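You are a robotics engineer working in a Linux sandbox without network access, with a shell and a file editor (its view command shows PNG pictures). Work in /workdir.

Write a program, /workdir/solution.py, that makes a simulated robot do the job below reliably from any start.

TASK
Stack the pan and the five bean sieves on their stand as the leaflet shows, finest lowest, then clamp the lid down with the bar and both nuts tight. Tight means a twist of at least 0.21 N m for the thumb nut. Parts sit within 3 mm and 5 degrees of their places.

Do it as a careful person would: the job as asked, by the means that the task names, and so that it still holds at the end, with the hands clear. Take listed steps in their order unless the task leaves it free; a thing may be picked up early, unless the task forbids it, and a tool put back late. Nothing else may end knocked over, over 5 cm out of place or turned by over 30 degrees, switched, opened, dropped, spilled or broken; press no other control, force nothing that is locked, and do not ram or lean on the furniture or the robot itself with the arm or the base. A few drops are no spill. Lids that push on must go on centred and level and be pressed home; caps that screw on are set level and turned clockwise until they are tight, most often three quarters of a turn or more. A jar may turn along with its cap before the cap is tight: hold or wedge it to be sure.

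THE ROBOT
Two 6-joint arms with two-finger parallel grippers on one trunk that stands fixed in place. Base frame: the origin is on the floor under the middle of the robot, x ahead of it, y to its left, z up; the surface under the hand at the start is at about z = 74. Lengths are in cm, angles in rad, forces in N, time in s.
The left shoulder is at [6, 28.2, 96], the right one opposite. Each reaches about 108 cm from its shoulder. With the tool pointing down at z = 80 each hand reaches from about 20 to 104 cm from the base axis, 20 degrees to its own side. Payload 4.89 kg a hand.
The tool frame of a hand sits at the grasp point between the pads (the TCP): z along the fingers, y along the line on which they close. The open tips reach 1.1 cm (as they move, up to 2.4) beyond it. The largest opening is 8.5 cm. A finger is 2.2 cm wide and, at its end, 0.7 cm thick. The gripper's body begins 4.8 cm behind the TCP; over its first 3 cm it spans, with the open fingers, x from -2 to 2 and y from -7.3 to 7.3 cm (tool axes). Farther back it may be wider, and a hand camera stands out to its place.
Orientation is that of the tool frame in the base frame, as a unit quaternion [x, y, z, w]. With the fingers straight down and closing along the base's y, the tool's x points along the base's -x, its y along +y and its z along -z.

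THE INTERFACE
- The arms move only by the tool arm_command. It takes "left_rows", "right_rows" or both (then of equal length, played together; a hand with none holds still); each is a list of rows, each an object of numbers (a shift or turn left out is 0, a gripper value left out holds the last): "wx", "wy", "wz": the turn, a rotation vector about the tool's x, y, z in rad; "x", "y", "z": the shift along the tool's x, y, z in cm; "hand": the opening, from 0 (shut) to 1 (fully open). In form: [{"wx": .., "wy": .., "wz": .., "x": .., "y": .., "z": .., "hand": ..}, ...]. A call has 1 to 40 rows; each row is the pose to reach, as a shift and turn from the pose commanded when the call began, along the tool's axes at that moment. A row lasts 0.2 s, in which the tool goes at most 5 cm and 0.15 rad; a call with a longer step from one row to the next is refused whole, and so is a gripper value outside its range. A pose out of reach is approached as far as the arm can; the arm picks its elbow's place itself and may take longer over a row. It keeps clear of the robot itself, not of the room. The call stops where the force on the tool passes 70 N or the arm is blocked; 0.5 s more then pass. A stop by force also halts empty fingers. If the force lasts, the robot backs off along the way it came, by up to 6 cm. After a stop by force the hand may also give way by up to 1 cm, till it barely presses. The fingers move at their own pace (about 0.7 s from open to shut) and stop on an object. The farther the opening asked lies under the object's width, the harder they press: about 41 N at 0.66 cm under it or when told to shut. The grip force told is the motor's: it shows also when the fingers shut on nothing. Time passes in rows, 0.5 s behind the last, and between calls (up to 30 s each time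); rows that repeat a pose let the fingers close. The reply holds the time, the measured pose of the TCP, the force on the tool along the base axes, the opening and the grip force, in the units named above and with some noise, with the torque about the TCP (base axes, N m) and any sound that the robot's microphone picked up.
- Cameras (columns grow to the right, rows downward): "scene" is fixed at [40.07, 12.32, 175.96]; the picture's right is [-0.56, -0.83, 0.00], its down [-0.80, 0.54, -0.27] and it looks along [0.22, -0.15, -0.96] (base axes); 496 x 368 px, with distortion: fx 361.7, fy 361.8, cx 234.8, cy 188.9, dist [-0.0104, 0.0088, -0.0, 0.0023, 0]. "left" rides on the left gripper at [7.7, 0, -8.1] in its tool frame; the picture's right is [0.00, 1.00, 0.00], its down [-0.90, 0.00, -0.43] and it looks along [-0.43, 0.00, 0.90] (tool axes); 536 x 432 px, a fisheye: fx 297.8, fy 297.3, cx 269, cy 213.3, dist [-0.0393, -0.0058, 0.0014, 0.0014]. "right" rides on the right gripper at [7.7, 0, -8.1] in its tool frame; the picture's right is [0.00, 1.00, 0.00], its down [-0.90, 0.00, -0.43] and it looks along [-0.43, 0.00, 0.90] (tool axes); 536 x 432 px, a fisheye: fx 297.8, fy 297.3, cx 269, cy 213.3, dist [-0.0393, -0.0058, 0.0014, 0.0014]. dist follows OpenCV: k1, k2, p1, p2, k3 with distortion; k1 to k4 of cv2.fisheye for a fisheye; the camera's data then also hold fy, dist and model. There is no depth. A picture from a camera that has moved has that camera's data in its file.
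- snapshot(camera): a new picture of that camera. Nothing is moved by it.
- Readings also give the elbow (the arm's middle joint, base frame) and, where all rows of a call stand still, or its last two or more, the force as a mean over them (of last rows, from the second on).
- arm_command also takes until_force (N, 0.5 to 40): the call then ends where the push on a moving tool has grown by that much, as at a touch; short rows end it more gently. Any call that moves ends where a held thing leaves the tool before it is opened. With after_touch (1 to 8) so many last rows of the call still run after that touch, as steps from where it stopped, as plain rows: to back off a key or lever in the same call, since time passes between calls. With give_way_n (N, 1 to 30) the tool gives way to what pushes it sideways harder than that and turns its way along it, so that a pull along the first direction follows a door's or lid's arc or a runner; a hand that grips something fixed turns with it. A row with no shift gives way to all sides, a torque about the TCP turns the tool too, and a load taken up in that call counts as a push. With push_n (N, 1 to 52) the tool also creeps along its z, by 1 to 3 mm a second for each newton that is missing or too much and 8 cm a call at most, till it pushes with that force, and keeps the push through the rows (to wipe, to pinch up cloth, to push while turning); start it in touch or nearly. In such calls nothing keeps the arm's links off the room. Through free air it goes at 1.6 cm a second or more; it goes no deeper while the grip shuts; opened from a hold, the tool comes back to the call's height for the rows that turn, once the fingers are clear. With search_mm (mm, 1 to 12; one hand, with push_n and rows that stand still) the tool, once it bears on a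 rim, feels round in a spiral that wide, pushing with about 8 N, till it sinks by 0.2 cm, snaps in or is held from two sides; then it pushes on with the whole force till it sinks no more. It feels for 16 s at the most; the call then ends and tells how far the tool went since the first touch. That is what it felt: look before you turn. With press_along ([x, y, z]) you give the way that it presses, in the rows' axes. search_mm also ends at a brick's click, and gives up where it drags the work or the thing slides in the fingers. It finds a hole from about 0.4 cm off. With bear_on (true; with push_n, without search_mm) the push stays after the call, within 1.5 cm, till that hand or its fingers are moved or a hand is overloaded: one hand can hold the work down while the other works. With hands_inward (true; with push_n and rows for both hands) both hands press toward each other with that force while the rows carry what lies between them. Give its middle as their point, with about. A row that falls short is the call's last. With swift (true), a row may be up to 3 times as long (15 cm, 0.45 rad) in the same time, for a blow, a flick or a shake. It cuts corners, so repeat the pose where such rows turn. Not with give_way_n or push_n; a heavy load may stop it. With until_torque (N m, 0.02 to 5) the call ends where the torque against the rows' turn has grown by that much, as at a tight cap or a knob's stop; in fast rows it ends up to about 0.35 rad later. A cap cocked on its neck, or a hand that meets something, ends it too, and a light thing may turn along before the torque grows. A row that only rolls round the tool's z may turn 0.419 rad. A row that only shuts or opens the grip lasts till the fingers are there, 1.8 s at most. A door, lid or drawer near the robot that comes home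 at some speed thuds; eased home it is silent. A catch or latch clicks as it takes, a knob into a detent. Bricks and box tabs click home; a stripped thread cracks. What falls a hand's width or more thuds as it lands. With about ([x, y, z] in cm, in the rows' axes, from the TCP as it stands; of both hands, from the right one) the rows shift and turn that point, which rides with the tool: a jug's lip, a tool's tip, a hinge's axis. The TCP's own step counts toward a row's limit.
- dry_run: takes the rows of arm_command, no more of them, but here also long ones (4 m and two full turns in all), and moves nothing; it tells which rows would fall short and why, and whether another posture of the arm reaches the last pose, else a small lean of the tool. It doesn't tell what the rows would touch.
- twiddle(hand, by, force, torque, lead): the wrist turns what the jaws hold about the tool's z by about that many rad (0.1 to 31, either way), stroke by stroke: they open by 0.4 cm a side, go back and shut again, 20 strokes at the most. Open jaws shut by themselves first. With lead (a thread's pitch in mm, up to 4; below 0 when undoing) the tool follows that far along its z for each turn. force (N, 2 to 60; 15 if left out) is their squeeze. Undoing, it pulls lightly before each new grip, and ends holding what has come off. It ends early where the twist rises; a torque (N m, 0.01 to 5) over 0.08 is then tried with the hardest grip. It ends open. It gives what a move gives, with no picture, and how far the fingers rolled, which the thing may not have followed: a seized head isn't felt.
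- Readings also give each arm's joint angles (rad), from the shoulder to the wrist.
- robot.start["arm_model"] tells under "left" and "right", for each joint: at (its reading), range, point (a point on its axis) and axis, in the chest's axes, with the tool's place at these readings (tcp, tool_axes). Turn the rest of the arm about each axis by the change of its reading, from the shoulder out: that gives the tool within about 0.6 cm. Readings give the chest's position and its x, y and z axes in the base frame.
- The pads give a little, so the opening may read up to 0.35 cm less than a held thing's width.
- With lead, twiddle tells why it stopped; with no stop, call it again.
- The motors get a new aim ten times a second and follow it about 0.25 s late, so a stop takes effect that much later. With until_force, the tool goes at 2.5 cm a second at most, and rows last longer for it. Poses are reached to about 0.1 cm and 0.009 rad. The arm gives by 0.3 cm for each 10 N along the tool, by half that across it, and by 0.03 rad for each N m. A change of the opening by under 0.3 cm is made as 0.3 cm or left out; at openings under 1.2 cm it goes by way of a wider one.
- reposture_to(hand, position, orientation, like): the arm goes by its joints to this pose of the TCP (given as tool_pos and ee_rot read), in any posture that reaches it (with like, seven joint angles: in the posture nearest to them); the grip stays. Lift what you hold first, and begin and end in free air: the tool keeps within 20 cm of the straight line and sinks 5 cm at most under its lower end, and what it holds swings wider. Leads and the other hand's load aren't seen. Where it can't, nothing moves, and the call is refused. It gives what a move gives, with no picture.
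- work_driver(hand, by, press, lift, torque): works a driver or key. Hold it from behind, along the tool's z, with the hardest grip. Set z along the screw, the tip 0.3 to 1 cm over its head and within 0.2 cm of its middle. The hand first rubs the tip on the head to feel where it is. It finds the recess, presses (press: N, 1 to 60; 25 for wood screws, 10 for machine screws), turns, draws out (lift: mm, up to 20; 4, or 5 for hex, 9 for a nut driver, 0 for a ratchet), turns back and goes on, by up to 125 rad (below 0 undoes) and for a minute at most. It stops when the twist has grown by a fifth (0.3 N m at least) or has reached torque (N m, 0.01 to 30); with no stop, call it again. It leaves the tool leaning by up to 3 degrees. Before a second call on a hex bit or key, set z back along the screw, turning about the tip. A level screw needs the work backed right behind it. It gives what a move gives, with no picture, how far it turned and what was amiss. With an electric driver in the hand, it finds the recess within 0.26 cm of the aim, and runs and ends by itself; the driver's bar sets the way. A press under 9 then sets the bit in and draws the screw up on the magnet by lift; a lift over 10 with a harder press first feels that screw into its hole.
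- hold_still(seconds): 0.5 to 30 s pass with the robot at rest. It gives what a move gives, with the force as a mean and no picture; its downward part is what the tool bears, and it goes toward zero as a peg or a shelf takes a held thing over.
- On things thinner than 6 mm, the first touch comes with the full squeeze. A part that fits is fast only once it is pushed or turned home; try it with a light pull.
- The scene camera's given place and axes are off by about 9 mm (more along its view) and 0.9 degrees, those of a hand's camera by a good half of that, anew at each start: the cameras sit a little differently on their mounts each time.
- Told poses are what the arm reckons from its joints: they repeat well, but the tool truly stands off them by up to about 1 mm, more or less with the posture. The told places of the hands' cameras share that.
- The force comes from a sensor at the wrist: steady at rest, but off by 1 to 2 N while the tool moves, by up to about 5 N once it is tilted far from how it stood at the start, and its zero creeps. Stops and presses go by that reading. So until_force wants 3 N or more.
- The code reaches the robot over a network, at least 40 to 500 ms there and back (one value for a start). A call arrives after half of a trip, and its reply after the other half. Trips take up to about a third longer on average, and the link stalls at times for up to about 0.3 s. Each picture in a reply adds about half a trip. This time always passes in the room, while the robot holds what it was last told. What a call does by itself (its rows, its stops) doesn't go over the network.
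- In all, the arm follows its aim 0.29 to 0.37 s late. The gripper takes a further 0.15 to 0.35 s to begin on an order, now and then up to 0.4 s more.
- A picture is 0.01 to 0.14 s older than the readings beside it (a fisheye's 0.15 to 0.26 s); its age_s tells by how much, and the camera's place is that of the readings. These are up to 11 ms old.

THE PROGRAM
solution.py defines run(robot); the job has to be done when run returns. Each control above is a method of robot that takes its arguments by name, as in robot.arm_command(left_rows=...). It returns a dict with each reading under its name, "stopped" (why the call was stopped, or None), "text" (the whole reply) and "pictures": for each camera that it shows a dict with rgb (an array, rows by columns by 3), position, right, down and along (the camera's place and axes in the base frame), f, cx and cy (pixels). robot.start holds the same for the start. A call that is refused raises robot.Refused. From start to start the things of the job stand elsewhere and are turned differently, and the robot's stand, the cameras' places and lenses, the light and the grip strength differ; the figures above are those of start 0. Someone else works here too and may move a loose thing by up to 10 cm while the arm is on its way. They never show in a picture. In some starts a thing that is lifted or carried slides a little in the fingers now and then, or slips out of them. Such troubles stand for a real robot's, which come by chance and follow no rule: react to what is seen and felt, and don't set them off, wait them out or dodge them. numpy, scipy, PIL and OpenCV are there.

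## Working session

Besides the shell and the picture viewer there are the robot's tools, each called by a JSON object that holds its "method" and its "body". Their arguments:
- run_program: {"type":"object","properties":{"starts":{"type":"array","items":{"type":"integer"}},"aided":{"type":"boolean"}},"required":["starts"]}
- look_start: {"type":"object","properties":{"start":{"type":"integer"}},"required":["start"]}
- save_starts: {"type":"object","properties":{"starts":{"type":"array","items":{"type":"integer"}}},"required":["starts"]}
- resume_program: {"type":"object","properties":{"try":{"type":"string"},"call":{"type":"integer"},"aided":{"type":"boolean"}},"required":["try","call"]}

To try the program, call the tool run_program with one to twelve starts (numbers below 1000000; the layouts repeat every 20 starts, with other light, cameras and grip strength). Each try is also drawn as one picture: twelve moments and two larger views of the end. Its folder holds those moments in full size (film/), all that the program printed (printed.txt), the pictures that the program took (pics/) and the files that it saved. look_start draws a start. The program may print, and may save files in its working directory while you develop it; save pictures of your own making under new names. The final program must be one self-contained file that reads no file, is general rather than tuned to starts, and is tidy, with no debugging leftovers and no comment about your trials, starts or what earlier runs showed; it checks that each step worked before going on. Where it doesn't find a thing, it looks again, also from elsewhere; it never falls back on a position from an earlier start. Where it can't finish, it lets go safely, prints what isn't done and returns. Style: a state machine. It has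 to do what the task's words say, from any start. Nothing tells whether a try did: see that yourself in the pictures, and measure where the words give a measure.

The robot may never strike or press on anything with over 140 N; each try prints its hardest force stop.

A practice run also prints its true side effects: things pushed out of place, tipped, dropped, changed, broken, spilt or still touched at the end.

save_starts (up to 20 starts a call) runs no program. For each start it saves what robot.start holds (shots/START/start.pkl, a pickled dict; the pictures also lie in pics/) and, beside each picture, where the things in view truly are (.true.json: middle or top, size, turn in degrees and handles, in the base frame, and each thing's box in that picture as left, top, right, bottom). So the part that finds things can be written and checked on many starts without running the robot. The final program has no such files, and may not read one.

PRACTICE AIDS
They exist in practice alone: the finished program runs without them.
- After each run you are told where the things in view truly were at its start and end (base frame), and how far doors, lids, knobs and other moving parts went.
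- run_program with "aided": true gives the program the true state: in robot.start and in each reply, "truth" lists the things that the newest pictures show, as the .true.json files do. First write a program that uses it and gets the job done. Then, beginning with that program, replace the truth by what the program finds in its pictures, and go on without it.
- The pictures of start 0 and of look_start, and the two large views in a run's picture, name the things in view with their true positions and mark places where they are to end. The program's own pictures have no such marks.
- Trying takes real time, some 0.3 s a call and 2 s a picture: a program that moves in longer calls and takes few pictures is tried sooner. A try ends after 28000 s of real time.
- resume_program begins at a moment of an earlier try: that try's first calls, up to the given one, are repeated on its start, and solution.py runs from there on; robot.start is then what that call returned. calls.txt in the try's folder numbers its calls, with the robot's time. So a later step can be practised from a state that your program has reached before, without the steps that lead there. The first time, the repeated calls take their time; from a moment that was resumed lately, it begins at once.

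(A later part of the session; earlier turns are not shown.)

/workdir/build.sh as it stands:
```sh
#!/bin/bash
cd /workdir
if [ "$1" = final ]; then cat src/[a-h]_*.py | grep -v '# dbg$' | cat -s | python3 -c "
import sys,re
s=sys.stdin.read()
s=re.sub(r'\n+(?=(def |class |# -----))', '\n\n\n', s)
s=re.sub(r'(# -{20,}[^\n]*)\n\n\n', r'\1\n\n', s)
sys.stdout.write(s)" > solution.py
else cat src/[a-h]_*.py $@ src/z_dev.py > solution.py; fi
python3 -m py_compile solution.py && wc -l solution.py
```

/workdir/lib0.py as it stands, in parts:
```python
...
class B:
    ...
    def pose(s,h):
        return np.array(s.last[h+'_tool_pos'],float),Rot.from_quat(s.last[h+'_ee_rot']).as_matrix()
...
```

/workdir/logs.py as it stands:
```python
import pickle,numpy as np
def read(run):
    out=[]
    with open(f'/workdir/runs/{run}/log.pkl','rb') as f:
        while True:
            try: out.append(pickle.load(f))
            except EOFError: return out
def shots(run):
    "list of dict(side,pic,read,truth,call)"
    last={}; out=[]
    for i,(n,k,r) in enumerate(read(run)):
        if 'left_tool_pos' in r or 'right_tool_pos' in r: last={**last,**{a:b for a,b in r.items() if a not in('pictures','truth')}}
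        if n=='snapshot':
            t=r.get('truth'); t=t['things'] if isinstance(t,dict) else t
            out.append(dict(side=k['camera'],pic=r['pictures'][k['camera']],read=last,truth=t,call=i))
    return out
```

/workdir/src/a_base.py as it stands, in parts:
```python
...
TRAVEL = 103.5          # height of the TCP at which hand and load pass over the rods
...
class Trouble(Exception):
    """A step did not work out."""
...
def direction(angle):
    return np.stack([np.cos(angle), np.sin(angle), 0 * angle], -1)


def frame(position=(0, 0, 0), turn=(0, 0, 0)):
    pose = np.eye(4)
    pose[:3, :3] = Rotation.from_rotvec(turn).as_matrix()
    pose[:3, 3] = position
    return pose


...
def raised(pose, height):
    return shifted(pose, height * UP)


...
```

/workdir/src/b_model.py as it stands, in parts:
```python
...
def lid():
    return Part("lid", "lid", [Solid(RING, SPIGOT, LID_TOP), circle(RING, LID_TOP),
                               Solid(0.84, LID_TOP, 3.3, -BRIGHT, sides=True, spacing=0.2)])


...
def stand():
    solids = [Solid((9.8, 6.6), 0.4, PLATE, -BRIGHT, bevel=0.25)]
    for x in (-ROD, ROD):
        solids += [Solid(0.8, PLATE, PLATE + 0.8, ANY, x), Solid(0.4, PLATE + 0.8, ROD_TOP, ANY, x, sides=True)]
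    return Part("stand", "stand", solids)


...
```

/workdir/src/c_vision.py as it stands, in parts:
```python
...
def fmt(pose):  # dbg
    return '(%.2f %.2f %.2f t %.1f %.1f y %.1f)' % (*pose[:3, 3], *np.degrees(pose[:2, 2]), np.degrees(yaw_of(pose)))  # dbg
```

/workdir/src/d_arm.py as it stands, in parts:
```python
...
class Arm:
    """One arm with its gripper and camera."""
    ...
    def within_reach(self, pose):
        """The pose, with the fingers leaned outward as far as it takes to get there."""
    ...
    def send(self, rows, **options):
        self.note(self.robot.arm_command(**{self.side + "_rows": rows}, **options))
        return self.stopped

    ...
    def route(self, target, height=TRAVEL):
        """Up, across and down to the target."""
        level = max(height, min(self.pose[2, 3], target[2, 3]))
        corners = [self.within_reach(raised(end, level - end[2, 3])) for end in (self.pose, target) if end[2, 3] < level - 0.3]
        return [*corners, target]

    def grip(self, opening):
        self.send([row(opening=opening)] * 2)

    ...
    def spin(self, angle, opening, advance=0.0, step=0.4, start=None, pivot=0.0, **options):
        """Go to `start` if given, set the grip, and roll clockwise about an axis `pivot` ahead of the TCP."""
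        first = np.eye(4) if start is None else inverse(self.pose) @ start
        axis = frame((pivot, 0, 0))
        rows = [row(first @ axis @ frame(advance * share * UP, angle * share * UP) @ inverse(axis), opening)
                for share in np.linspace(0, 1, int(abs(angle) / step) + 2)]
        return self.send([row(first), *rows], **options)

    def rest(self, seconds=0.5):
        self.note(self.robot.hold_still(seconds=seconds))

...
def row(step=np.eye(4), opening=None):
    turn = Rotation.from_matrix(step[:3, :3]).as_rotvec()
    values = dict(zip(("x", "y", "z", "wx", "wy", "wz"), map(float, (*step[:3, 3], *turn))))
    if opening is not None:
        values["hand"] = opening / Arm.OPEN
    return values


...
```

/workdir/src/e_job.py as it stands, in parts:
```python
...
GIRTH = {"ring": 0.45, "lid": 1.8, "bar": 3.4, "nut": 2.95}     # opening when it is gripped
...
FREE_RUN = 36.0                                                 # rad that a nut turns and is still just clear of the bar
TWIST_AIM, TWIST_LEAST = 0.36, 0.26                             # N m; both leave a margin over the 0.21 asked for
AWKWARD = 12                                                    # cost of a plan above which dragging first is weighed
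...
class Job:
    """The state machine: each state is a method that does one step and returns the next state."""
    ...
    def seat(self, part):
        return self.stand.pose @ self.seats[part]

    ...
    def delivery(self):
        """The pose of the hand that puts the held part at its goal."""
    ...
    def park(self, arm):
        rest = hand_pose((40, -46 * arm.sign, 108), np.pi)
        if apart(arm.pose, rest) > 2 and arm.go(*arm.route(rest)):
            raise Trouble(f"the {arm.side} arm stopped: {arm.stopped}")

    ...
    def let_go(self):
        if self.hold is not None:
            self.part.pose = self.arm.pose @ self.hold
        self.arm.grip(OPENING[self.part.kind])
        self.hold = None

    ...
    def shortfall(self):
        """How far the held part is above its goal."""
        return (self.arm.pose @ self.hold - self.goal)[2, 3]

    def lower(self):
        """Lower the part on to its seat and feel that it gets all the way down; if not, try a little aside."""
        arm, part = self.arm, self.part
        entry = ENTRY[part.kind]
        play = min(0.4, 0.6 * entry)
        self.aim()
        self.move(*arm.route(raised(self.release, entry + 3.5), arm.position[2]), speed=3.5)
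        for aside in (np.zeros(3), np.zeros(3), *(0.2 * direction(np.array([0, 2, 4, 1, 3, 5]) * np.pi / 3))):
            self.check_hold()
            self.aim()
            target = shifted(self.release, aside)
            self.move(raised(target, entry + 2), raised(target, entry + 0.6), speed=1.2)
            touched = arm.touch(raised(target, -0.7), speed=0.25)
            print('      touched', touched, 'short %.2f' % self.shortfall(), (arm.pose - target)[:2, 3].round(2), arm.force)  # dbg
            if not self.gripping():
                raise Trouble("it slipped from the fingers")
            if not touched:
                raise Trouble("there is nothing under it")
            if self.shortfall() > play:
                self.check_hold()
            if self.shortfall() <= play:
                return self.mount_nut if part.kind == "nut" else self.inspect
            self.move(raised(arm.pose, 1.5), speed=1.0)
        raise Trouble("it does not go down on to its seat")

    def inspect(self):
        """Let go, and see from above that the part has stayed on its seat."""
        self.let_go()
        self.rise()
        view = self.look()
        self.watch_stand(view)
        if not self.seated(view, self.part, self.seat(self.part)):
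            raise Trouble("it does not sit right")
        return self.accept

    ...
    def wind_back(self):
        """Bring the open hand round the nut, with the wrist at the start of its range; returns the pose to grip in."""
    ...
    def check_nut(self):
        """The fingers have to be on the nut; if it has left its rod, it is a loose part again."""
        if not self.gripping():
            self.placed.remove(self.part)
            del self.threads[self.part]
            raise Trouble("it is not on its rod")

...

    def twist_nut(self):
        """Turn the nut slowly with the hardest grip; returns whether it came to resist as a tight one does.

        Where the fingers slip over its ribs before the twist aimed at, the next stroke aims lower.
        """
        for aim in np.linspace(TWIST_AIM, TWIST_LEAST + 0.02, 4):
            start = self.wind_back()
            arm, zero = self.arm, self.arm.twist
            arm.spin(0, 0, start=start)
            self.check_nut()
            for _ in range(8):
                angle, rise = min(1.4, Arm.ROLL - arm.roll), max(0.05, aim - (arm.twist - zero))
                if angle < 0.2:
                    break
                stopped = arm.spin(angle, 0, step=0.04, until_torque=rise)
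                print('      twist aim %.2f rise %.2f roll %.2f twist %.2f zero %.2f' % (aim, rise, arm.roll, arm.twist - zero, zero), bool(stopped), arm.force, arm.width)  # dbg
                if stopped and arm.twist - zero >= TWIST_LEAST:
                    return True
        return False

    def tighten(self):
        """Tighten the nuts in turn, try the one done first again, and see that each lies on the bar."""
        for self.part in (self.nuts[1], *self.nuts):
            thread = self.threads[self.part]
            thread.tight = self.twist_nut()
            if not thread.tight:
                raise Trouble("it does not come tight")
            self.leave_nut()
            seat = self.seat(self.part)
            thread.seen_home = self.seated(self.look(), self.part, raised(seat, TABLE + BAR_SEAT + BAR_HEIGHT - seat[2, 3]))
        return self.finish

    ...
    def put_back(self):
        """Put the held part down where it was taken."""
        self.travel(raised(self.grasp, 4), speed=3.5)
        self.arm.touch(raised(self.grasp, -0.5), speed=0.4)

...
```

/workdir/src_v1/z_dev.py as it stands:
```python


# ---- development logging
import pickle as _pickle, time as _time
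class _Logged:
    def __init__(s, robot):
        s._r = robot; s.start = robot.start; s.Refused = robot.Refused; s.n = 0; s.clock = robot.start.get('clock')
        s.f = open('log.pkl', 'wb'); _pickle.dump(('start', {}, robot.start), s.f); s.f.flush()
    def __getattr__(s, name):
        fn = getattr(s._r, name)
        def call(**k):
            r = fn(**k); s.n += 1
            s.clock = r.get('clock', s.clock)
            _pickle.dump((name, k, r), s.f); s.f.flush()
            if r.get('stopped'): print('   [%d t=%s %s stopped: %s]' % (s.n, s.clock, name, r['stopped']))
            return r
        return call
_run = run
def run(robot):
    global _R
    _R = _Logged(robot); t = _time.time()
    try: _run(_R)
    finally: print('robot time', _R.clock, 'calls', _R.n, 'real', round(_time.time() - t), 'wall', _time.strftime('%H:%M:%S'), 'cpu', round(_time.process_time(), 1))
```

{"method": "resume_program", "body": {"try": "013_start28", "call": 200, "aided": true}}

```text
start 28: the program ran to its end; ended at 387 s after 35 calls; force stops 0; side effects: sv bar is still touched; picture: runs/014_start28/film.png
truly, at the start (base frame, cm): sieve stand middle [64.8, -20.5, 85.1], turned -90.0 degrees; silver catch pan middle [76.8, -40.7, 75.8], turned 90.0 degrees; blue sieve middle [64.3, 4.3, 75.8], turned -88.0 degrees; green sieve middle [72.3, -57.4, 75.8], turned 140.0 degrees; yellow sieve middle [80.3, 10.1, 75.8], turned 164.0 degrees; orange sieve middle [78.5, -8.5, 75.8], turned -90.0 degrees; red sieve middle [44.6, -5.0, 75.8], turned 116.0 degrees; sieve lid middle [78.5, -24.5, 75.7], turned 90.0 degrees; black clamp bar middle [45.1, -27.0, 74.6], turned -22.0 degrees; thumb nut middle [46.2, -42.2, 74.8], turned -127.0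 degrees; thumb nut middle [65.0, -41.2, 74.8], turned -88.0 degrees; cork stopper middle [60.5, 20.0, 75.1], turned 90.0 degrees; cork stopper middle [67.3, 20.0, 75.1], turned 90.0 degrees; cork stopper middle [60.5, 26.8, 75.1], turned 90.0 degrees; cork stopper middle [74.1, 20.0, 75.1], turned 90.0 degrees; cork stopper middle [67.3, 26.8, 75.1], turned 90.0 degrees
truly, at the end (base frame, cm): sieve stand middle [64.8, -20.5, 85.1], turned -90.0 degrees; silver catch pan middle [64.9, -20.5, 77.8], turned 136.0 degrees; blue sieve middle [64.8, -20.6, 80.6], turned -88.0 degrees; green sieve middle [64.9, -20.5, 83.4], turned -144.0 degrees; yellow sieve middle [64.9, -20.5, 86.2], turned 150.0 degrees; orange sieve middle [64.9, -20.5, 89.0], turned -45.0 degrees; red sieve middle [64.8, -20.5, 91.8], turned 102.0 degrees; sieve lid middle [64.8, -20.5, 94.5], turned 90.0 degrees; black clamp bar middle [64.9, -20.6, 94.6], turned -90.0 degrees; thumb nut middle [46.2, -42.2, 74.8], turned -127.0 degrees; thumb nut middle [65.0, -41.2, 74.8], turned -88.0 degrees; sieve leaflet middle [94.9, -20.0, 87.3], turned -90.0 degrees; oak display block middle [64.5, 50.2, 75.6], turned -90.0 degrees; cork stopper middle [60.5, 26.8, 75.1], turned 90.0 degrees
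   [200 t=325.1 stopped in row 16 (right hand): the force on the tool changed by as much as was asked; the]
      touched True short 0.13 [ 0.05 -0.06] [-0.1  0.2  0.7]
== _probe bar right t 325.1 call 200
home (64.84 -20.61 96.65 t 0.1 0.2 y 90.0) [ 0.03  0.21 -1.17] [([64.8, -20.5, 85.1], [74.0, 96.3], -90.0, 0), ([64.9, -20.6, 94.7], [94.1, 95.3], -90.0, 0)]
pushed (64.85 -20.59 96.59 t 0.1 0.2 y 90.0) [-0.69 -0.15  3.22]
(-1, 0, 0) 0.05 [-0.01  0.01 -0.06] [1.37 0.75 4.  ]
(-1, 0, 0) 0.1 [-0.07  0.   -0.07] [2.21 1.34 4.11]
(-1, 0, 0) 0.15 [-0.12  0.   -0.07] [2.71 1.59 3.95]
(-1, 0, 0) 0.2 [-0.11  0.01 -0.06] [6.47 3.05 3.67]
(-1, 0, 0) 0.25 [-0.12  0.01 -0.06] [10.33  1.72  3.51]
(-1, 0, 0) 0.1 [-0.1   0.01 -0.06] [9.56 2.04 3.01]
(-1, 0, 0) 0 [-0.09  0.01 -0.06] [5.69 3.11 3.97]
[([64.8, -20.5, 85.1], [74.0, 96.3], -90.0, 0), ([64.7, -20.6, 94.6], [94.0, 95.2], -90.0, 0)]
(0, 1, 0) 0.05 [-0.08  0.01 -0.05] [3.2  2.11 4.23]
(0, 1, 0) 0.1 [-0.07  0.04 -0.06] [ 1.3  -1.75  4.06]
(0, 1, 0) 0.15 [-0.06  0.05 -0.06] [ 1.5  -1.73  3.05]
(0, 1, 0) 0.2 [-0.05  0.22 -0.05] [-0.54 -2.26  3.3 ]
(0, 1, 0) 0.25 [-0.05  0.22 -0.05] [-1.01 -3.71  3.59]
(0, 1, 0) 0.1 [ 0.    0.22 -0.05] [-0.71 -1.39  3.46]
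(0, 1, 0) 0 [ 0.05  0.08 -0.04] [-0.28  1.57  3.74]
[([64.8, -20.5, 85.1], [74.0, 96.3], -90.0, 0), ([64.9, -20.5, 94.6], [94.0, 95.2], -90.0, 0)]
(1, 0, 0) 0.05 [ 0.06  0.06 -0.04] [0.08 1.53 3.43]
(1, 0, 0) 0.1 [ 0.06  0.   -0.06] [-0.82  2.86  2.46]
(1, 0, 0) 0.15 [ 0.09  0.   -0.06] [-3.77  3.85  3.79]
(1, 0, 0) 0.2 [ 0.09  0.01 -0.07] [-6.31  2.69  4.29]
(1, 0, 0) 0.25 [ 0.1   0.01 -0.06] [-10.21   3.78   3.83]
(1, 0, 0) 0.1 [ 0.09  0.01 -0.06] [-10.88   3.64   3.05]
(1, 0, 0) 0 [ 0.07  0.01 -0.07] [-8.56  5.06  2.51]
[([64.8, -20.5, 85.1], [74.0, 96.3], -90.0, 0), ([64.9, -20.6, 94.6], [94.0, 95.2], -90.0, 0)]
(0, -1, 0) 0.05 [ 0.06  0.   -0.07] [-5.86  6.21  2.67]
(0, -1, 0) 0.1 [ 0.07  0.   -0.07] [-5.94  7.45  2.72]
(0, -1, 0) 0.15 [ 0.04  0.   -0.07] [-2.16 13.39  3.53]
(0, -1, 0) 0.2 [ 0.05 -0.03 -0.05] [ 0.16 16.87  3.38]
(0, -1, 0) 0.25 [ 0.04 -0.18 -0.01] [ 0.52 20.01  3.62]
(0, -1, 0) 0.1 [ 0.06 -0.09 -0.06] [ 1.27 19.64  2.63]
(0, -1, 0) 0 [ 0.05 -0.04 -0.08] [ 2.81 18.43  2.94]
[([64.8, -20.5, 85.1], [74.0, 96.3], -90.0, 0), ([64.9, -20.6, 94.6], [94.0, 95.2], -90.0, 0)]
Not done: the bar is not in place; the first nut is not in place; the second nut is not in place.
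robot time 387.3 calls 235 real 223 wall 23:59:17 cpu 21.2
```

```bash
cd /workdir && for r in 23 24 25 26 30 33; do python3 t12.py 013_start$r 2>&1 | awk '/asked 1.40/{on=1} on && n++<11' | cut -c1-135; echo; done
```

```text
283 t598 nut 0 rows 38 asked 1.40 hand 1.40 nut 1.40 sum 37.38 z 95.2 tw 0.04 w 2.93 g 28.7 [-0.3, -0.8, 0.2] 
284 t608 nut 0 rows 38 asked 1.40 hand 1.40 nut 1.40 sum 38.78 z 95.2 tw 0.09 w 2.93 g 28.9 [-0.4, -0.8, 0.2] 
285 t615 nut 0 rows 38 asked 1.40 hand 0.81 nut 0.80 sum 39.58 z 95.1 tw 0.00 w 2.93 g 29.0 [-1.0, -1.2, 0.3] STOP
286 t618 nut 0 rows 38 asked 1.40 hand 0.14 nut 0.14 sum 39.72 z 95.1 tw -0.06 w 2.93 g 29.0 [-0.4, -1.1, 0.3] STOP
287 t622 nut 0 rows 38 asked 1.40 hand 0.25 nut 0.26 sum 39.99 z 95.1 tw -0.18 w 2.93 g 28.4 [0.1, -0.4, 0.4] STOP
288 t634 nut 0 rows 38 asked 1.40 hand 1.38 nut 0.17 sum 40.16 z 95.1 tw 0.24 w 3.0 g 29.1 [-0.1, -0.2, 2.7] 
289 t638 nut 0 rows 9 asked 0.27 hand 0.27 nut 0.00 sum 40.16 z 95.1 tw 0.03 w 2.93 g 28.8 [-0.1, -0.7, 0.3] 
291 t644 nut 0 rows 3 asked -0.00 hand 0.00 nut 0.00 sum 40.16 z 95.1 tw 0.04 w 2.93 g 28.9 [-0.6, 0.5, 0.1] 
292 t646 nut 0 rows 38 asked 1.40 hand 0.01 nut 0.02 sum 40.18 z 95.1 tw -0.01 w 2.93 g 28.7 [-0.1, -1.1, -0.2] STOP
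293 t648 nut 0 rows 38 asked 1.40 hand 0.01 nut 0.00 sum 40.18 z 95.1 tw -0.01 w 2.93 g 28.5 [-0.5, -1.3, -0.3] STOP
294 t649 nut 0 rows 38 asked 1.40 hand 0.00 nut 0.00 sum 40.18 z 95.1 tw 0.00 w 2.93 g 28.6 [0.1, -1.0, 0.0] STOP

277 t609 nut 1 rows 38 asked 1.40 hand 1.40 nut 1.40 sum 37.33 z 95.2 tw 0.04 w 2.97 g 25.9 [-2.5, -3.7, -0.6] 
278 t618 nut 1 rows 38 asked 1.40 hand 1.39 nut 1.40 sum 38.73 z 95.2 tw 0.15 w 2.97 g 26.0 [-4.3, -1.8, -0.8] 
279 t627 nut 1 rows 38 asked 1.40 hand 1.01 nut 0.59 sum 39.32 z 95.2 tw -0.11 w 2.91 g 25.9 [-0.6, -1.1, -0.7] STOP
280 t638 nut 1 rows 38 asked 1.40 hand 1.38 nut 0.56 sum 39.88 z 95.1 tw 0.18 w 3.0 g 25.9 [0.1, -0.4, -0.7] 
281 t641 nut 1 rows 14 asked 0.45 hand 0.22 nut 0.00 sum 39.88 z 95.1 tw -0.17 w 2.91 g 25.7 [-0.6, -0.1, -1.0] STOP
282 t645 nut 1 rows 8 asked 0.23 hand 0.21 nut 0.10 sum 39.99 z 95.1 tw 0.32 w 2.97 g 25.5 [-0.1, -0.1, -0.9] 
284 t652 nut 1 rows 3 asked -0.00 hand -0.00 nut 0.00 sum 39.99 z 95.1 tw 0.06 w 3.0 g 25.7 [0.1, 0.6, -0.9] 
285 t655 nut 1 rows 38 asked 1.40 hand 0.28 nut -0.02 sum 39.97 z 95.1 tw -0.18 w 2.91 g 25.4 [0.7, 0.5, -0.3] STOP
286 t666 nut 1 rows 38 asked 1.40 hand 1.38 nut 0.17 sum 40.14 z 95.1 tw 0.27 w 3.0 g 25.6 [0.0, -0.3, -0.7] 
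287 t669 nut 1 rows 38 asked 1.40 hand 0.34 nut 0.00 sum 40.14 z 95.1 tw -0.21 w 2.91 g 25.9 [-0.2, -0.5, -1.0] STOP
288 t680 nut 1 rows 38 asked 1.40 hand 1.38 nut 0.17 sum 40.32 z 95.1 tw 0.26 w 3.0 g 26.0 [1.7, -2.3, -0.5] 

308 t631 nut 0 rows 38 asked 1.40 hand 1.39 nut 1.40 sum 37.04 z 95.2 tw 0.04 w 2.88 g 31.6 [-4.0, -5.0, 1.6] 
309 t639 nut 0 rows 38 asked 1.40 hand 1.40 nut 1.38 sum 38.41 z 95.2 tw 0.09 w 2.88 g 31.9 [-2.6, -5.2, 1.6] 
310 t649 nut 0 rows 38 asked 1.40 hand 1.10 nut 1.06 sum 39.48 z 95.2 tw -0.08 w 2.93 g 32.7 [-1.4, -1.4, 1.5] STOP
311 t654 nut 0 rows 38 asked 1.40 hand 0.39 nut 0.38 sum 39.86 z 95.1 tw -0.05 w 2.93 g 31.9 [-0.5, -0.3, 0.4] STOP
312 t664 nut 0 rows 36 asked 1.36 hand 1.27 nut 0.21 sum 40.07 z 95.1 tw 0.00 w 2.93 g 32.2 [0.1, -1.0, 1.4] STOP
314 t670 nut 0 rows 3 asked 0.00 hand 0.01 nut 0.00 sum 40.07 z 95.1 tw -0.01 w 3.0 g 31.2 [-0.7, -3.7, 0.7] 
315 t674 nut 0 rows 38 asked 1.40 hand 0.31 nut 0.02 sum 40.09 z 95.1 tw -0.15 w 2.93 g 31.8 [-0.8, -1.0, 1.0] STOP
316 t685 nut 0 rows 38 asked 1.40 hand 1.39 nut 0.10 sum 40.19 z 95.1 tw 0.23 w 3.0 g 31.6 [-0.7, -1.2, 1.1] 
317 t688 nut 0 rows 38 asked 1.40 hand 0.29 nut 0.00 sum 40.19 z 95.1 tw -0.14 w 2.93 g 31.9 [0.0, -1.1, 0.5] STOP
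318 t699 nut 0 rows 38 asked 1.40 hand 1.38 nut 0.09 sum 40.28 z 95.1 tw 0.21 w 3.0 g 32.0 [-0.2, -0.8, 1.0] 
319 t702 nut 0 rows 38 asked 1.40 hand 0.27 nut -0.00 sum 40.28 z 95.1 tw -0.14 w 2.93 g 31.6 [-0.6, -0.8, 0.9] STOP

284 t602 nut 1 rows 38 asked 1.40 hand 1.40 nut 1.36 sum 37.28 z 95.2 tw 0.04 w 2.92 g 27.0 [-0.1, 0.0, -0.3] 
285 t611 nut 1 rows 38 asked 1.40 hand 1.40 nut 1.38 sum 38.66 z 95.2 tw 0.07 w 2.92 g 26.3 [-0.5, -0.4, -1.9] 
286 t621 nut 1 rows 38 asked 1.40 hand 1.08 nut 1.03 sum 39.69 z 95.1 tw -0.11 w 2.92 g 26.8 [-1.4, -0.4, 0.0] STOP
287 t631 nut 1 rows 38 asked 1.40 hand 1.39 nut 0.49 sum 40.18 z 95.1 tw 0.15 w 2.95 g 26.5 [0.0, -0.3, 0.1] 
288 t634 nut 1 rows 12 asked 0.38 hand 0.16 nut 0.00 sum 40.18 z 95.1 tw -0.18 w 2.92 g 26.8 [-0.5, 0.5, -0.6] STOP
289 t638 nut 1 rows 8 asked 0.22 hand 0.20 nut 0.12 sum 40.30 z 95.1 tw 0.24 w 2.95 g 26.9 [-0.5, -0.1, 2.3] 
291 t645 nut 1 rows 3 asked -0.00 hand 0.00 nut 0.00 sum 40.30 z 95.1 tw 0.01 w 3.0 g 26.8 [0.5, 2.5, 0.0] 
292 t649 nut 1 rows 38 asked 1.40 hand 0.30 nut 0.00 sum 40.30 z 95.1 tw -0.15 w 2.92 g 27.2 [0.6, 1.4, -0.1] STOP
293 t660 nut 1 rows 38 asked 1.40 hand 1.38 nut 0.07 sum 40.37 z 95.1 tw 0.21 w 3.0 g 26.5 [0.0, 0.4, -0.2] 
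294 t663 nut 1 rows 38 asked 1.40 hand 0.25 nut -0.00 sum 40.37 z 95.1 tw -0.20 w 2.92 g 26.9 [0.1, 0.0, 0.2] STOP
295 t673 nut 1 rows 38 asked 1.40 hand 1.38 nut 0.05 sum 40.42 z 95.1 tw 0.22 w 3.0 g 27.4 [-0.3, 0.0, -0.2] 

303 t608 nut -2 rows 38 asked 1.40 hand 1.40 nut 1.40 sum 67.95 z 95.2 tw 0.04 w 2.88 g 31.5 [2.2, 3.6, -1.2] 
304 t617 nut -2 rows 38 asked 1.40 hand 1.39 nut 1.38 sum 69.32 z 95.2 tw 0.14 w 2.88 g 32.4 [3.1, 1.7, -0.7] 
305 t626 nut -2 rows 38 asked 1.40 hand 0.90 nut 0.89 sum 70.21 z 95.1 tw -0.07 w 2.91 g 31.4 [1.7, 0.7, -1.0] STOP
306 t631 nut -2 rows 38 asked 1.40 hand 0.46 nut 0.44 sum 70.65 z 95.1 tw -0.14 w 2.91 g 32.0 [-0.1, -0.4, -1.3] STOP
307 t635 nut -2 rows 38 asked 1.40 hand 0.23 nut 0.23 sum 70.88 z 95.1 tw -0.10 w 2.91 g 31.9 [0.8, 0.1, -1.2] STOP
308 t636 nut -2 rows 34 asked 1.26 hand 0.04 nut 0.05 sum 70.93 z 95.1 tw -0.11 w 2.91 g 32.4 [0.6, -0.6, -1.2] STOP
309 t638 nut -2 rows 33 asked 1.21 hand 0.03 nut 0.02 sum 70.95 z 95.1 tw -0.12 w 2.91 g 32.2 [0.8, -0.2, -0.5] STOP
310 t640 nut -2 rows 32 asked 1.19 hand 0.03 nut 0.03 sum 70.98 z 95.1 tw -0.07 w 2.91 g 32.1 [0.4, -0.2, -0.6] STOP
312 t646 nut -2 rows 3 asked 0.01 hand 0.01 nut 0.00 sum 70.98 z 95.1 tw -0.02 w 3.0 g 31.9 [0.4, 0.6, -1.4] 
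313 t649 nut -2 rows 38 asked 1.40 hand 0.28 nut 0.00 sum 70.98 z 95.1 tw -0.16 w 2.91 g 32.0 [0.9, -0.1, -1.3] STOP
314 t651 nut -2 rows 38 asked 1.40 hand 0.06 nut 0.02 sum 71.00 z 95.1 tw -0.03 w 2.91 g 31.7 [0.8, -0.1, -1.2] STOP

293 t555 nut 1 rows 38 asked 1.40 hand -1.40 nut 1.38 sum -44.49 z 95.2 tw 0.06 w 2.97 g 26.1 [-3.1, 3.8, -0.6] 
294 t563 nut 1 rows 38 asked 1.40 hand -1.40 nut 1.27 sum -43.21 z 95.2 tw 0.12 w 2.91 g 26.0 [-0.4, 4.8, -0.5] 
295 t575 nut 1 rows 38 asked 1.40 hand -1.39 nut 1.29 sum -41.92 z 95.1 tw 0.04 w 2.91 g 26.0 [-1.2, 0.6, -0.6] STOP
296 t577 nut 1 rows 38 asked 1.40 hand -0.07 nut 0.09 sum -41.84 z 95.1 tw -0.01 w 2.91 g 25.8 [-0.8, 0.4, -0.4] STOP
297 t579 nut 1 rows 37 asked 1.39 hand -0.07 nut 0.07 sum -41.77 z 95.1 tw -0.05 w 2.91 g 26.2 [-0.6, 0.7, -0.3] STOP
298 t581 nut 1 rows 36 asked 1.32 hand -0.10 nut 0.09 sum -41.68 z 95.1 tw 0.05 w 2.91 g 25.8 [-0.1, 0.7, -0.3] STOP
299 t583 nut 1 rows 33 asked 1.23 hand -0.02 nut 0.00 sum -41.68 z 95.1 tw -0.01 w 2.97 g 25.5 [-0.7, 0.7, -0.4] STOP
300 t587 nut 1 rows 33 asked 1.21 hand -0.51 nut 0.02 sum -41.66 z 95.1 tw -0.07 w 2.91 g 25.7 [-0.4, 0.8, -0.4] STOP
302 t593 nut 1 rows 3 asked 0.01 hand -0.01 nut 0.00 sum -41.66 z 95.1 tw 0.03 w 3.0 g 25.1 [0.9, 2.9, 0.1] 
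303 t596 nut 1 rows 38 asked 1.40 hand -0.24 nut 0.02 sum -41.64 z 95.1 tw -0.09 w 2.91 g 25.9 [-0.6, 0.7, -0.2] STOP
304 t606 nut 1 rows 38 asked 1.40 hand -1.39 nut 0.09 sum -41.56 z 95.1 tw 0.20 w 3.0 g 26.0 [-1.1, 1.2, -0.6] 
```

```bash
cd /workdir && python3 - <<'E'
from logs import *
import collections
c=collections.Counter()
for s in (22,23,24,25,26,28,30,33):
    for n,k,r in read(f'013_start{s}'):
        for l in r['text'].split('\n'):
            if 'heard' in l: c[(s,l)]+=1
print(c)
p='src/e_job.py'; s=open(p).read()
def rep(a,b):
    global s
    assert s.count(a)==1,(s.count(a),a)
    s=s.replace(a,b)
a=s.index("    def twist_nut(self"); b=s.index("    def tighten(self")
s=s[:a]+'''    def twist_nut(self):
        """Turn the nut slowly with the hardest grip; returns whether it twice stood the twist aimed at.

        Where the fingers slip over its ribs before that, the next stroke aims lower.
        """
        stood = 0
        for aim in np.linspace(TWIST_AIM, TWIST_LEAST, 4):
            start = self.wind_back()
            arm, zero = self.arm, self.arm.twist
            arm.spin(0, 0, start=start)
            self.check_nut()
            while arm.roll < Arm.ROLL - 0.3:
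                angle, rise = min(1.4, Arm.ROLL - arm.roll), max(0.05, aim - (arm.twist - zero))
                if arm.spin(angle, 0, step=0.04, until_torque=rise):
                    if "torque" not in arm.stopped:
                        raise Trouble(f"the {arm.side} arm stopped: {arm.stopped}")
                    stood += 1
                print('      twist aim %.2f rise %.2f roll %.2f twist %.2f zero %.2f' % (aim, rise, arm.roll, arm.twist - zero, zero), stood, arm.force, arm.width)  # dbg
                if stood == 2:
                    return True
        return False

'''+s[b:]
rep("TWIST_AIM, TWIST_LEAST = 0.36, 0.26 ","TWIST_AIM, TWIST_LEAST = 0.36, 0.28 ")
rep('''                return self.mount_nut if part.kind == "nut" else self.inspect
''','''                return {"bar": self.bed_in, "nut": self.mount_nut}.get(part.kind, self.inspect)
''')
rep('''    def inspect(self):
''','''    def bed_in(self):
        """Stir the bar under a light push, so that it does not hang on the rods just short of the lid."""
        stir = [row(frame(shift)) for shift in 0.15 * direction(np.arange(16) * np.pi / 4)]
        self.arm.send([*stir, row(), row()], push_n=5)
        print('      bedded short %.2f' % self.shortfall(), self.arm.force)  # dbg
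        return self.inspect

    def inspect(self):
''')
open(p,'w').write(s)
E
echo "RESUME = ('013_start28', 200)" > src/t_resume.py; ./build.sh src/t_resume.py; python3 mock.py 3 | tail -8 | cut -c1-120
```

```text
Counter({(30, 'heard: thud'): 1})
1490 solution.py
      twist aim 0.36 rise 0.36 roll 0.00 twist 0.09 zero 0.00 0 [0. 0. 0.] 2.95
      twist aim 0.36 rise 0.27 roll 0.93 twist 0.37 zero 0.00 1 [0. 0. 0.] 2.95
      twist aim 0.36 rise 0.05 roll 1.13 twist 0.43 zero 0.00 2 [0. 0. 0.] 2.95
      twist aim 0.36 rise 0.05 roll -2.61 twist 0.49 zero 0.00 1 [0. 0. 0.] 2.95
      twist aim 0.36 rise 0.05 roll -2.41 twist 0.55 zero 0.00 2 [0. 0. 0.] 2.95
== finish second nut right t 483.29999999998444 call 179
Done: pan, sieves and lid are stacked, and the bar is clamped with both nuts tight.
488.59999999998416 180
```

{"method": "resume_program", "body": {"try": "013_start28", "call": 200, "aided": true}}

```text
start 28: the program ran to its end; ended at 682 s after 120 calls; force stops 0; side effects: none; picture: runs/015_start28/film.png
truly, at the start (base frame, cm): sieve stand middle [64.8, -20.5, 85.1], turned -90.0 degrees; silver catch pan middle [76.8, -40.7, 75.8], turned 90.0 degrees; blue sieve middle [64.3, 4.3, 75.8], turned -88.0 degrees; green sieve middle [72.3, -57.4, 75.8], turned 140.0 degrees; yellow sieve middle [80.3, 10.1, 75.8], turned 164.0 degrees; orange sieve middle [78.5, -8.5, 75.8], turned -90.0 degrees; red sieve middle [44.6, -5.0, 75.8], turned 116.0 degrees; sieve lid middle [78.5, -24.5, 75.7], turned 90.0 degrees; black clamp bar middle [45.1, -27.0, 74.6], turned -22.0 degrees; thumb nut middle [46.2, -42.2, 74.8], turned -127.0 degrees; thumb nut middle [65.0, -41.2, 74.8], turned -88.0 degrees; cork stopper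 middle [60.5, 20.0, 75.1], turned 90.0 degrees; cork stopper middle [67.3, 20.0, 75.1], turned 90.0 degrees; cork stopper middle [60.5, 26.8, 75.1], turned 90.0 degrees; cork stopper middle [74.1, 20.0, 75.1], turned 90.0 degrees; cork stopper middle [67.3, 26.8, 75.1], turned 90.0 degrees
truly, at the end (base frame, cm): sieve stand middle [64.9, -20.4, 85.1], turned -90.0 degrees; silver catch pan middle [64.9, -20.5, 77.8], turned 136.0 degrees; blue sieve middle [64.9, -20.5, 80.6], turned -88.0 degrees; green sieve middle [64.9, -20.5, 83.4], turned -144.0 degrees; yellow sieve middle [64.9, -20.5, 86.2], turned 150.0 degrees; orange sieve middle [64.9, -20.5, 89.0], turned -46.0 degrees; red sieve middle [64.9, -20.5, 91.8], turned 102.0 degrees; sieve lid middle [64.8, -20.5, 94.5], turned 89.0 degrees; black clamp bar middle [64.9, -20.5, 94.6], turned -90.0 degrees; thumb nut middle [64.8, -28.0, 96.0], turned -170.0 degrees; thumb nut middle [64.9, -12.8, 95.9], turned -177.0 degrees; oak display block middle [64.5, 50.2, 75.6], turned -90.0 degrees; cork stopper middle [60.5, 26.8, 75.1], turned 90.0 degrees
.88 -12.84] [0.2 0.  0.1] [-3.7 -1.1  0.6] 0.04 2.92
      stroke 5.60 13.80 [ 64.88 -12.85] [ 0.2  0.4 -0.2] [0.3 0.  0.1] 0.04 2.97
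      stroke 5.60 19.40 [ 64.96 -12.83] [-0.3  0.7  0. ] [2.8 1.6 2.6] 0.06 2.99
      stroke 5.60 25.00 [ 64.86 -12.88] [-0.1  0.3 -0.3] [-3.9 -2.   2.3] 0.04 2.92
      stroke 5.60 30.60 [ 64.86 -12.87] [0.3 0.2 0.1] [0.  0.9 0.3] 0.04 2.97
      stroke 5.40 36.00 [ 64.86 -12.89] [0.3 1.1 0.1] [0.5 0.3 0.1] 0.06 2.99
== tighten second nut right t 555.4 call 286
      twist aim 0.36 rise 0.35 roll -1.40 twist 0.03 zero 0.00 0 [0.2 0.1 0.6] 2.97
      twist aim 0.36 rise 0.33 roll 0.00 twist 0.11 zero 0.00 0 [-1.1  0.  -3. ] 2.97
   [291 t=589.2 stopped in row 30 (right hand): the torque grew by the amount asked; the commanded pose is]
      twist aim 0.36 rise 0.25 roll 1.05 twist 0.03 zero 0.00 1 [-0.9  0.7 -0.5] 2.97
   [292 t=590.9 stopped in row 5 (right hand): the torque grew by the amount asked; the commanded pose is ]
      twist aim 0.36 rise 0.33 roll 1.10 twist -0.06 zero 0.00 2 [ 0.8  0.9 -0.1] 2.97
      seated second nut (0.01 0.00 0.10 t 0.6 -0.1 y 0.0) 0.881578947368421
      twist aim 0.36 rise 0.34 roll -1.40 twist 0.20 zero 0.02 0 [-4.1 -2.2  1.3] 2.88
   [302 t=628.2 stopped in row 24 (right hand): the torque grew by the amount asked; the commanded pose is]
      twist aim 0.36 rise 0.16 roll -0.61 twist -0.28 zero 0.02 1 [ 0.  -0.3  0.2] 2.88
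      twist aim 0.36 rise 0.64 roll 0.77 twist 0.39 zero 0.02 1 [-0.1 -0.4  0.1] 2.97
   [304 t=642.0 stopped in row 15 (right hand): the torque grew by the amount asked; the commanded pose is]
      twist aim 0.36 rise 0.05 roll 1.18 twist -0.23 zero 0.02 2 [0.4 0.2 0.3] 2.92
      seated first nut (-0.00 -0.02 0.06 t 0.4 -0.2 y 0.0) 0.8421052631578947
   [313 t=661.4 stopped in row 7 (right hand): the torque grew by the amount asked; the commanded pose is ]
      twist aim 0.36 rise 0.33 roll -2.70 twist -0.27 zero 0.02 1 [0.7 0.3 0.1] 2.92
      twist aim 0.36 rise 0.63 roll -1.32 twist 0.20 zero 0.02 1 [-0.2 -0.4  0.7] 2.99
   [315 t=674.3 stopped in row 10 (right hand): the torque grew by the amount asked; the commanded pose is]
      twist aim 0.36 rise 0.16 roll -1.09 twist -0.29 zero 0.02 2 [0.  0.9 0.8] 2.92
      seated second nut (-0.03 -0.02 0.09 t -0.6 0.6 y 0.0) 0.75
== finish second nut right t 678.5 call 319
Done: pan, sieves and lid are stacked, and the bar is clamped with both nuts tight.
robot time 682.1 calls 320 real 1016 wall 00:19:16 cpu 21.8
```

```bash
cd /workdir && cat > src/t_drop.py <<'E'

# test only: let parts go on their way, to see how they land and whether they are found again
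import random as _random
ATTEMPTS = 3
def _things(job):
    r = job.arm.robot.snapshot(camera='scene'); t = r['truth']; return t['things'] if isinstance(t, dict) else t
def _tell(job):
    name = {'pan': 'catch pan', 'lid': 'sieve lid', 'bar': 'clamp bar'}.get(job.part.name, 'thumb nut' if job.part.kind == 'nut' else job.part.name + ' sieve')
    print('TRUTH', [(x['centre'], x['foot_top_z'], x['tilt']) for x in _things(job) if name in x['name']])
def _next(self):
    self.order.append(self.order.pop(0)); self.todo.pop(0); self.dropped = 0
    if not self.todo: return self.finish
    want = [p for p in self.order if p.name == self.todo[0][0]][0]
    self.order.remove(want); self.order.insert(0, want); self.attempts[want] = 0
    return self.approach
def _sight(self):
    arm = self.arm
    if self.dropped == len(self.todo[0][1]):
        print('RECOVERED', self.part.name)
        self.put_back(); self.let_go(); self.rise()
        return _next(self)
    share = self.todo[0][1][self.dropped]; self.dropped += 1; self.attempts[self.part] = 0
    self.goal = self.seat(self.part); release = self.delivery()
    trace = arm.trace(arm.route(arm.within_reach(raised(release, TRAVEL - release[2, 3]))), 3.5)
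    rows = arm.rows(trace)[:40]
    k = int(7 + share * (len(trace) - 7))
    for r in rows[k - 1:k + 1]: r['hand'] = (GIRTH[self.part.kind] + 0.5) / 8.5
    rows = rows[:k + 2]; rows[-1]['hand'] = 0
    print('DROP', self.part.name, 'from', fmt(self.part.pose), 'share', share, 'at', trace[k][:3].round(1), 'stand', fmt(self.stand.pose))
    arm.send(rows); arm.grip(0); arm.rest(1.5)
    self.part.pose = arm.pose @ self.hold
    self.hold = None
    self.park(arm); _tell(self)
    raise Trouble('dropped')
def _give_up(self):
    print('LOST', self.part.name); self.let_go(); self.rise()
    return _next(self)
_survey = Job.survey
def _survey2(self):
    _survey(self)
    _random.seed(int(self.stand.pose[0, 3] * 7))
    u = lambda a, b: round(_random.uniform(a, b), 2)
    self.todo = [('none', ()), ('first nut', (0, u(.2, .6))), ('second nut', (u(0, .3), u(.3, .7))), ('lid', (u(0, .4),)), ('bar', (u(0, .4),)),
                 ('blue', (0, u(.2, .5))), ('yellow', (u(0, .3), u(.3, .6))), ('green', (u(.3, .7),)), ('red', (u(.3, .7),))]
    return _next(self)
Job.sight, Job.give_up, Job.survey = _sight, _give_up, _survey2
E
./build.sh src/t_drop.py
```

```text
1535 solution.py
```

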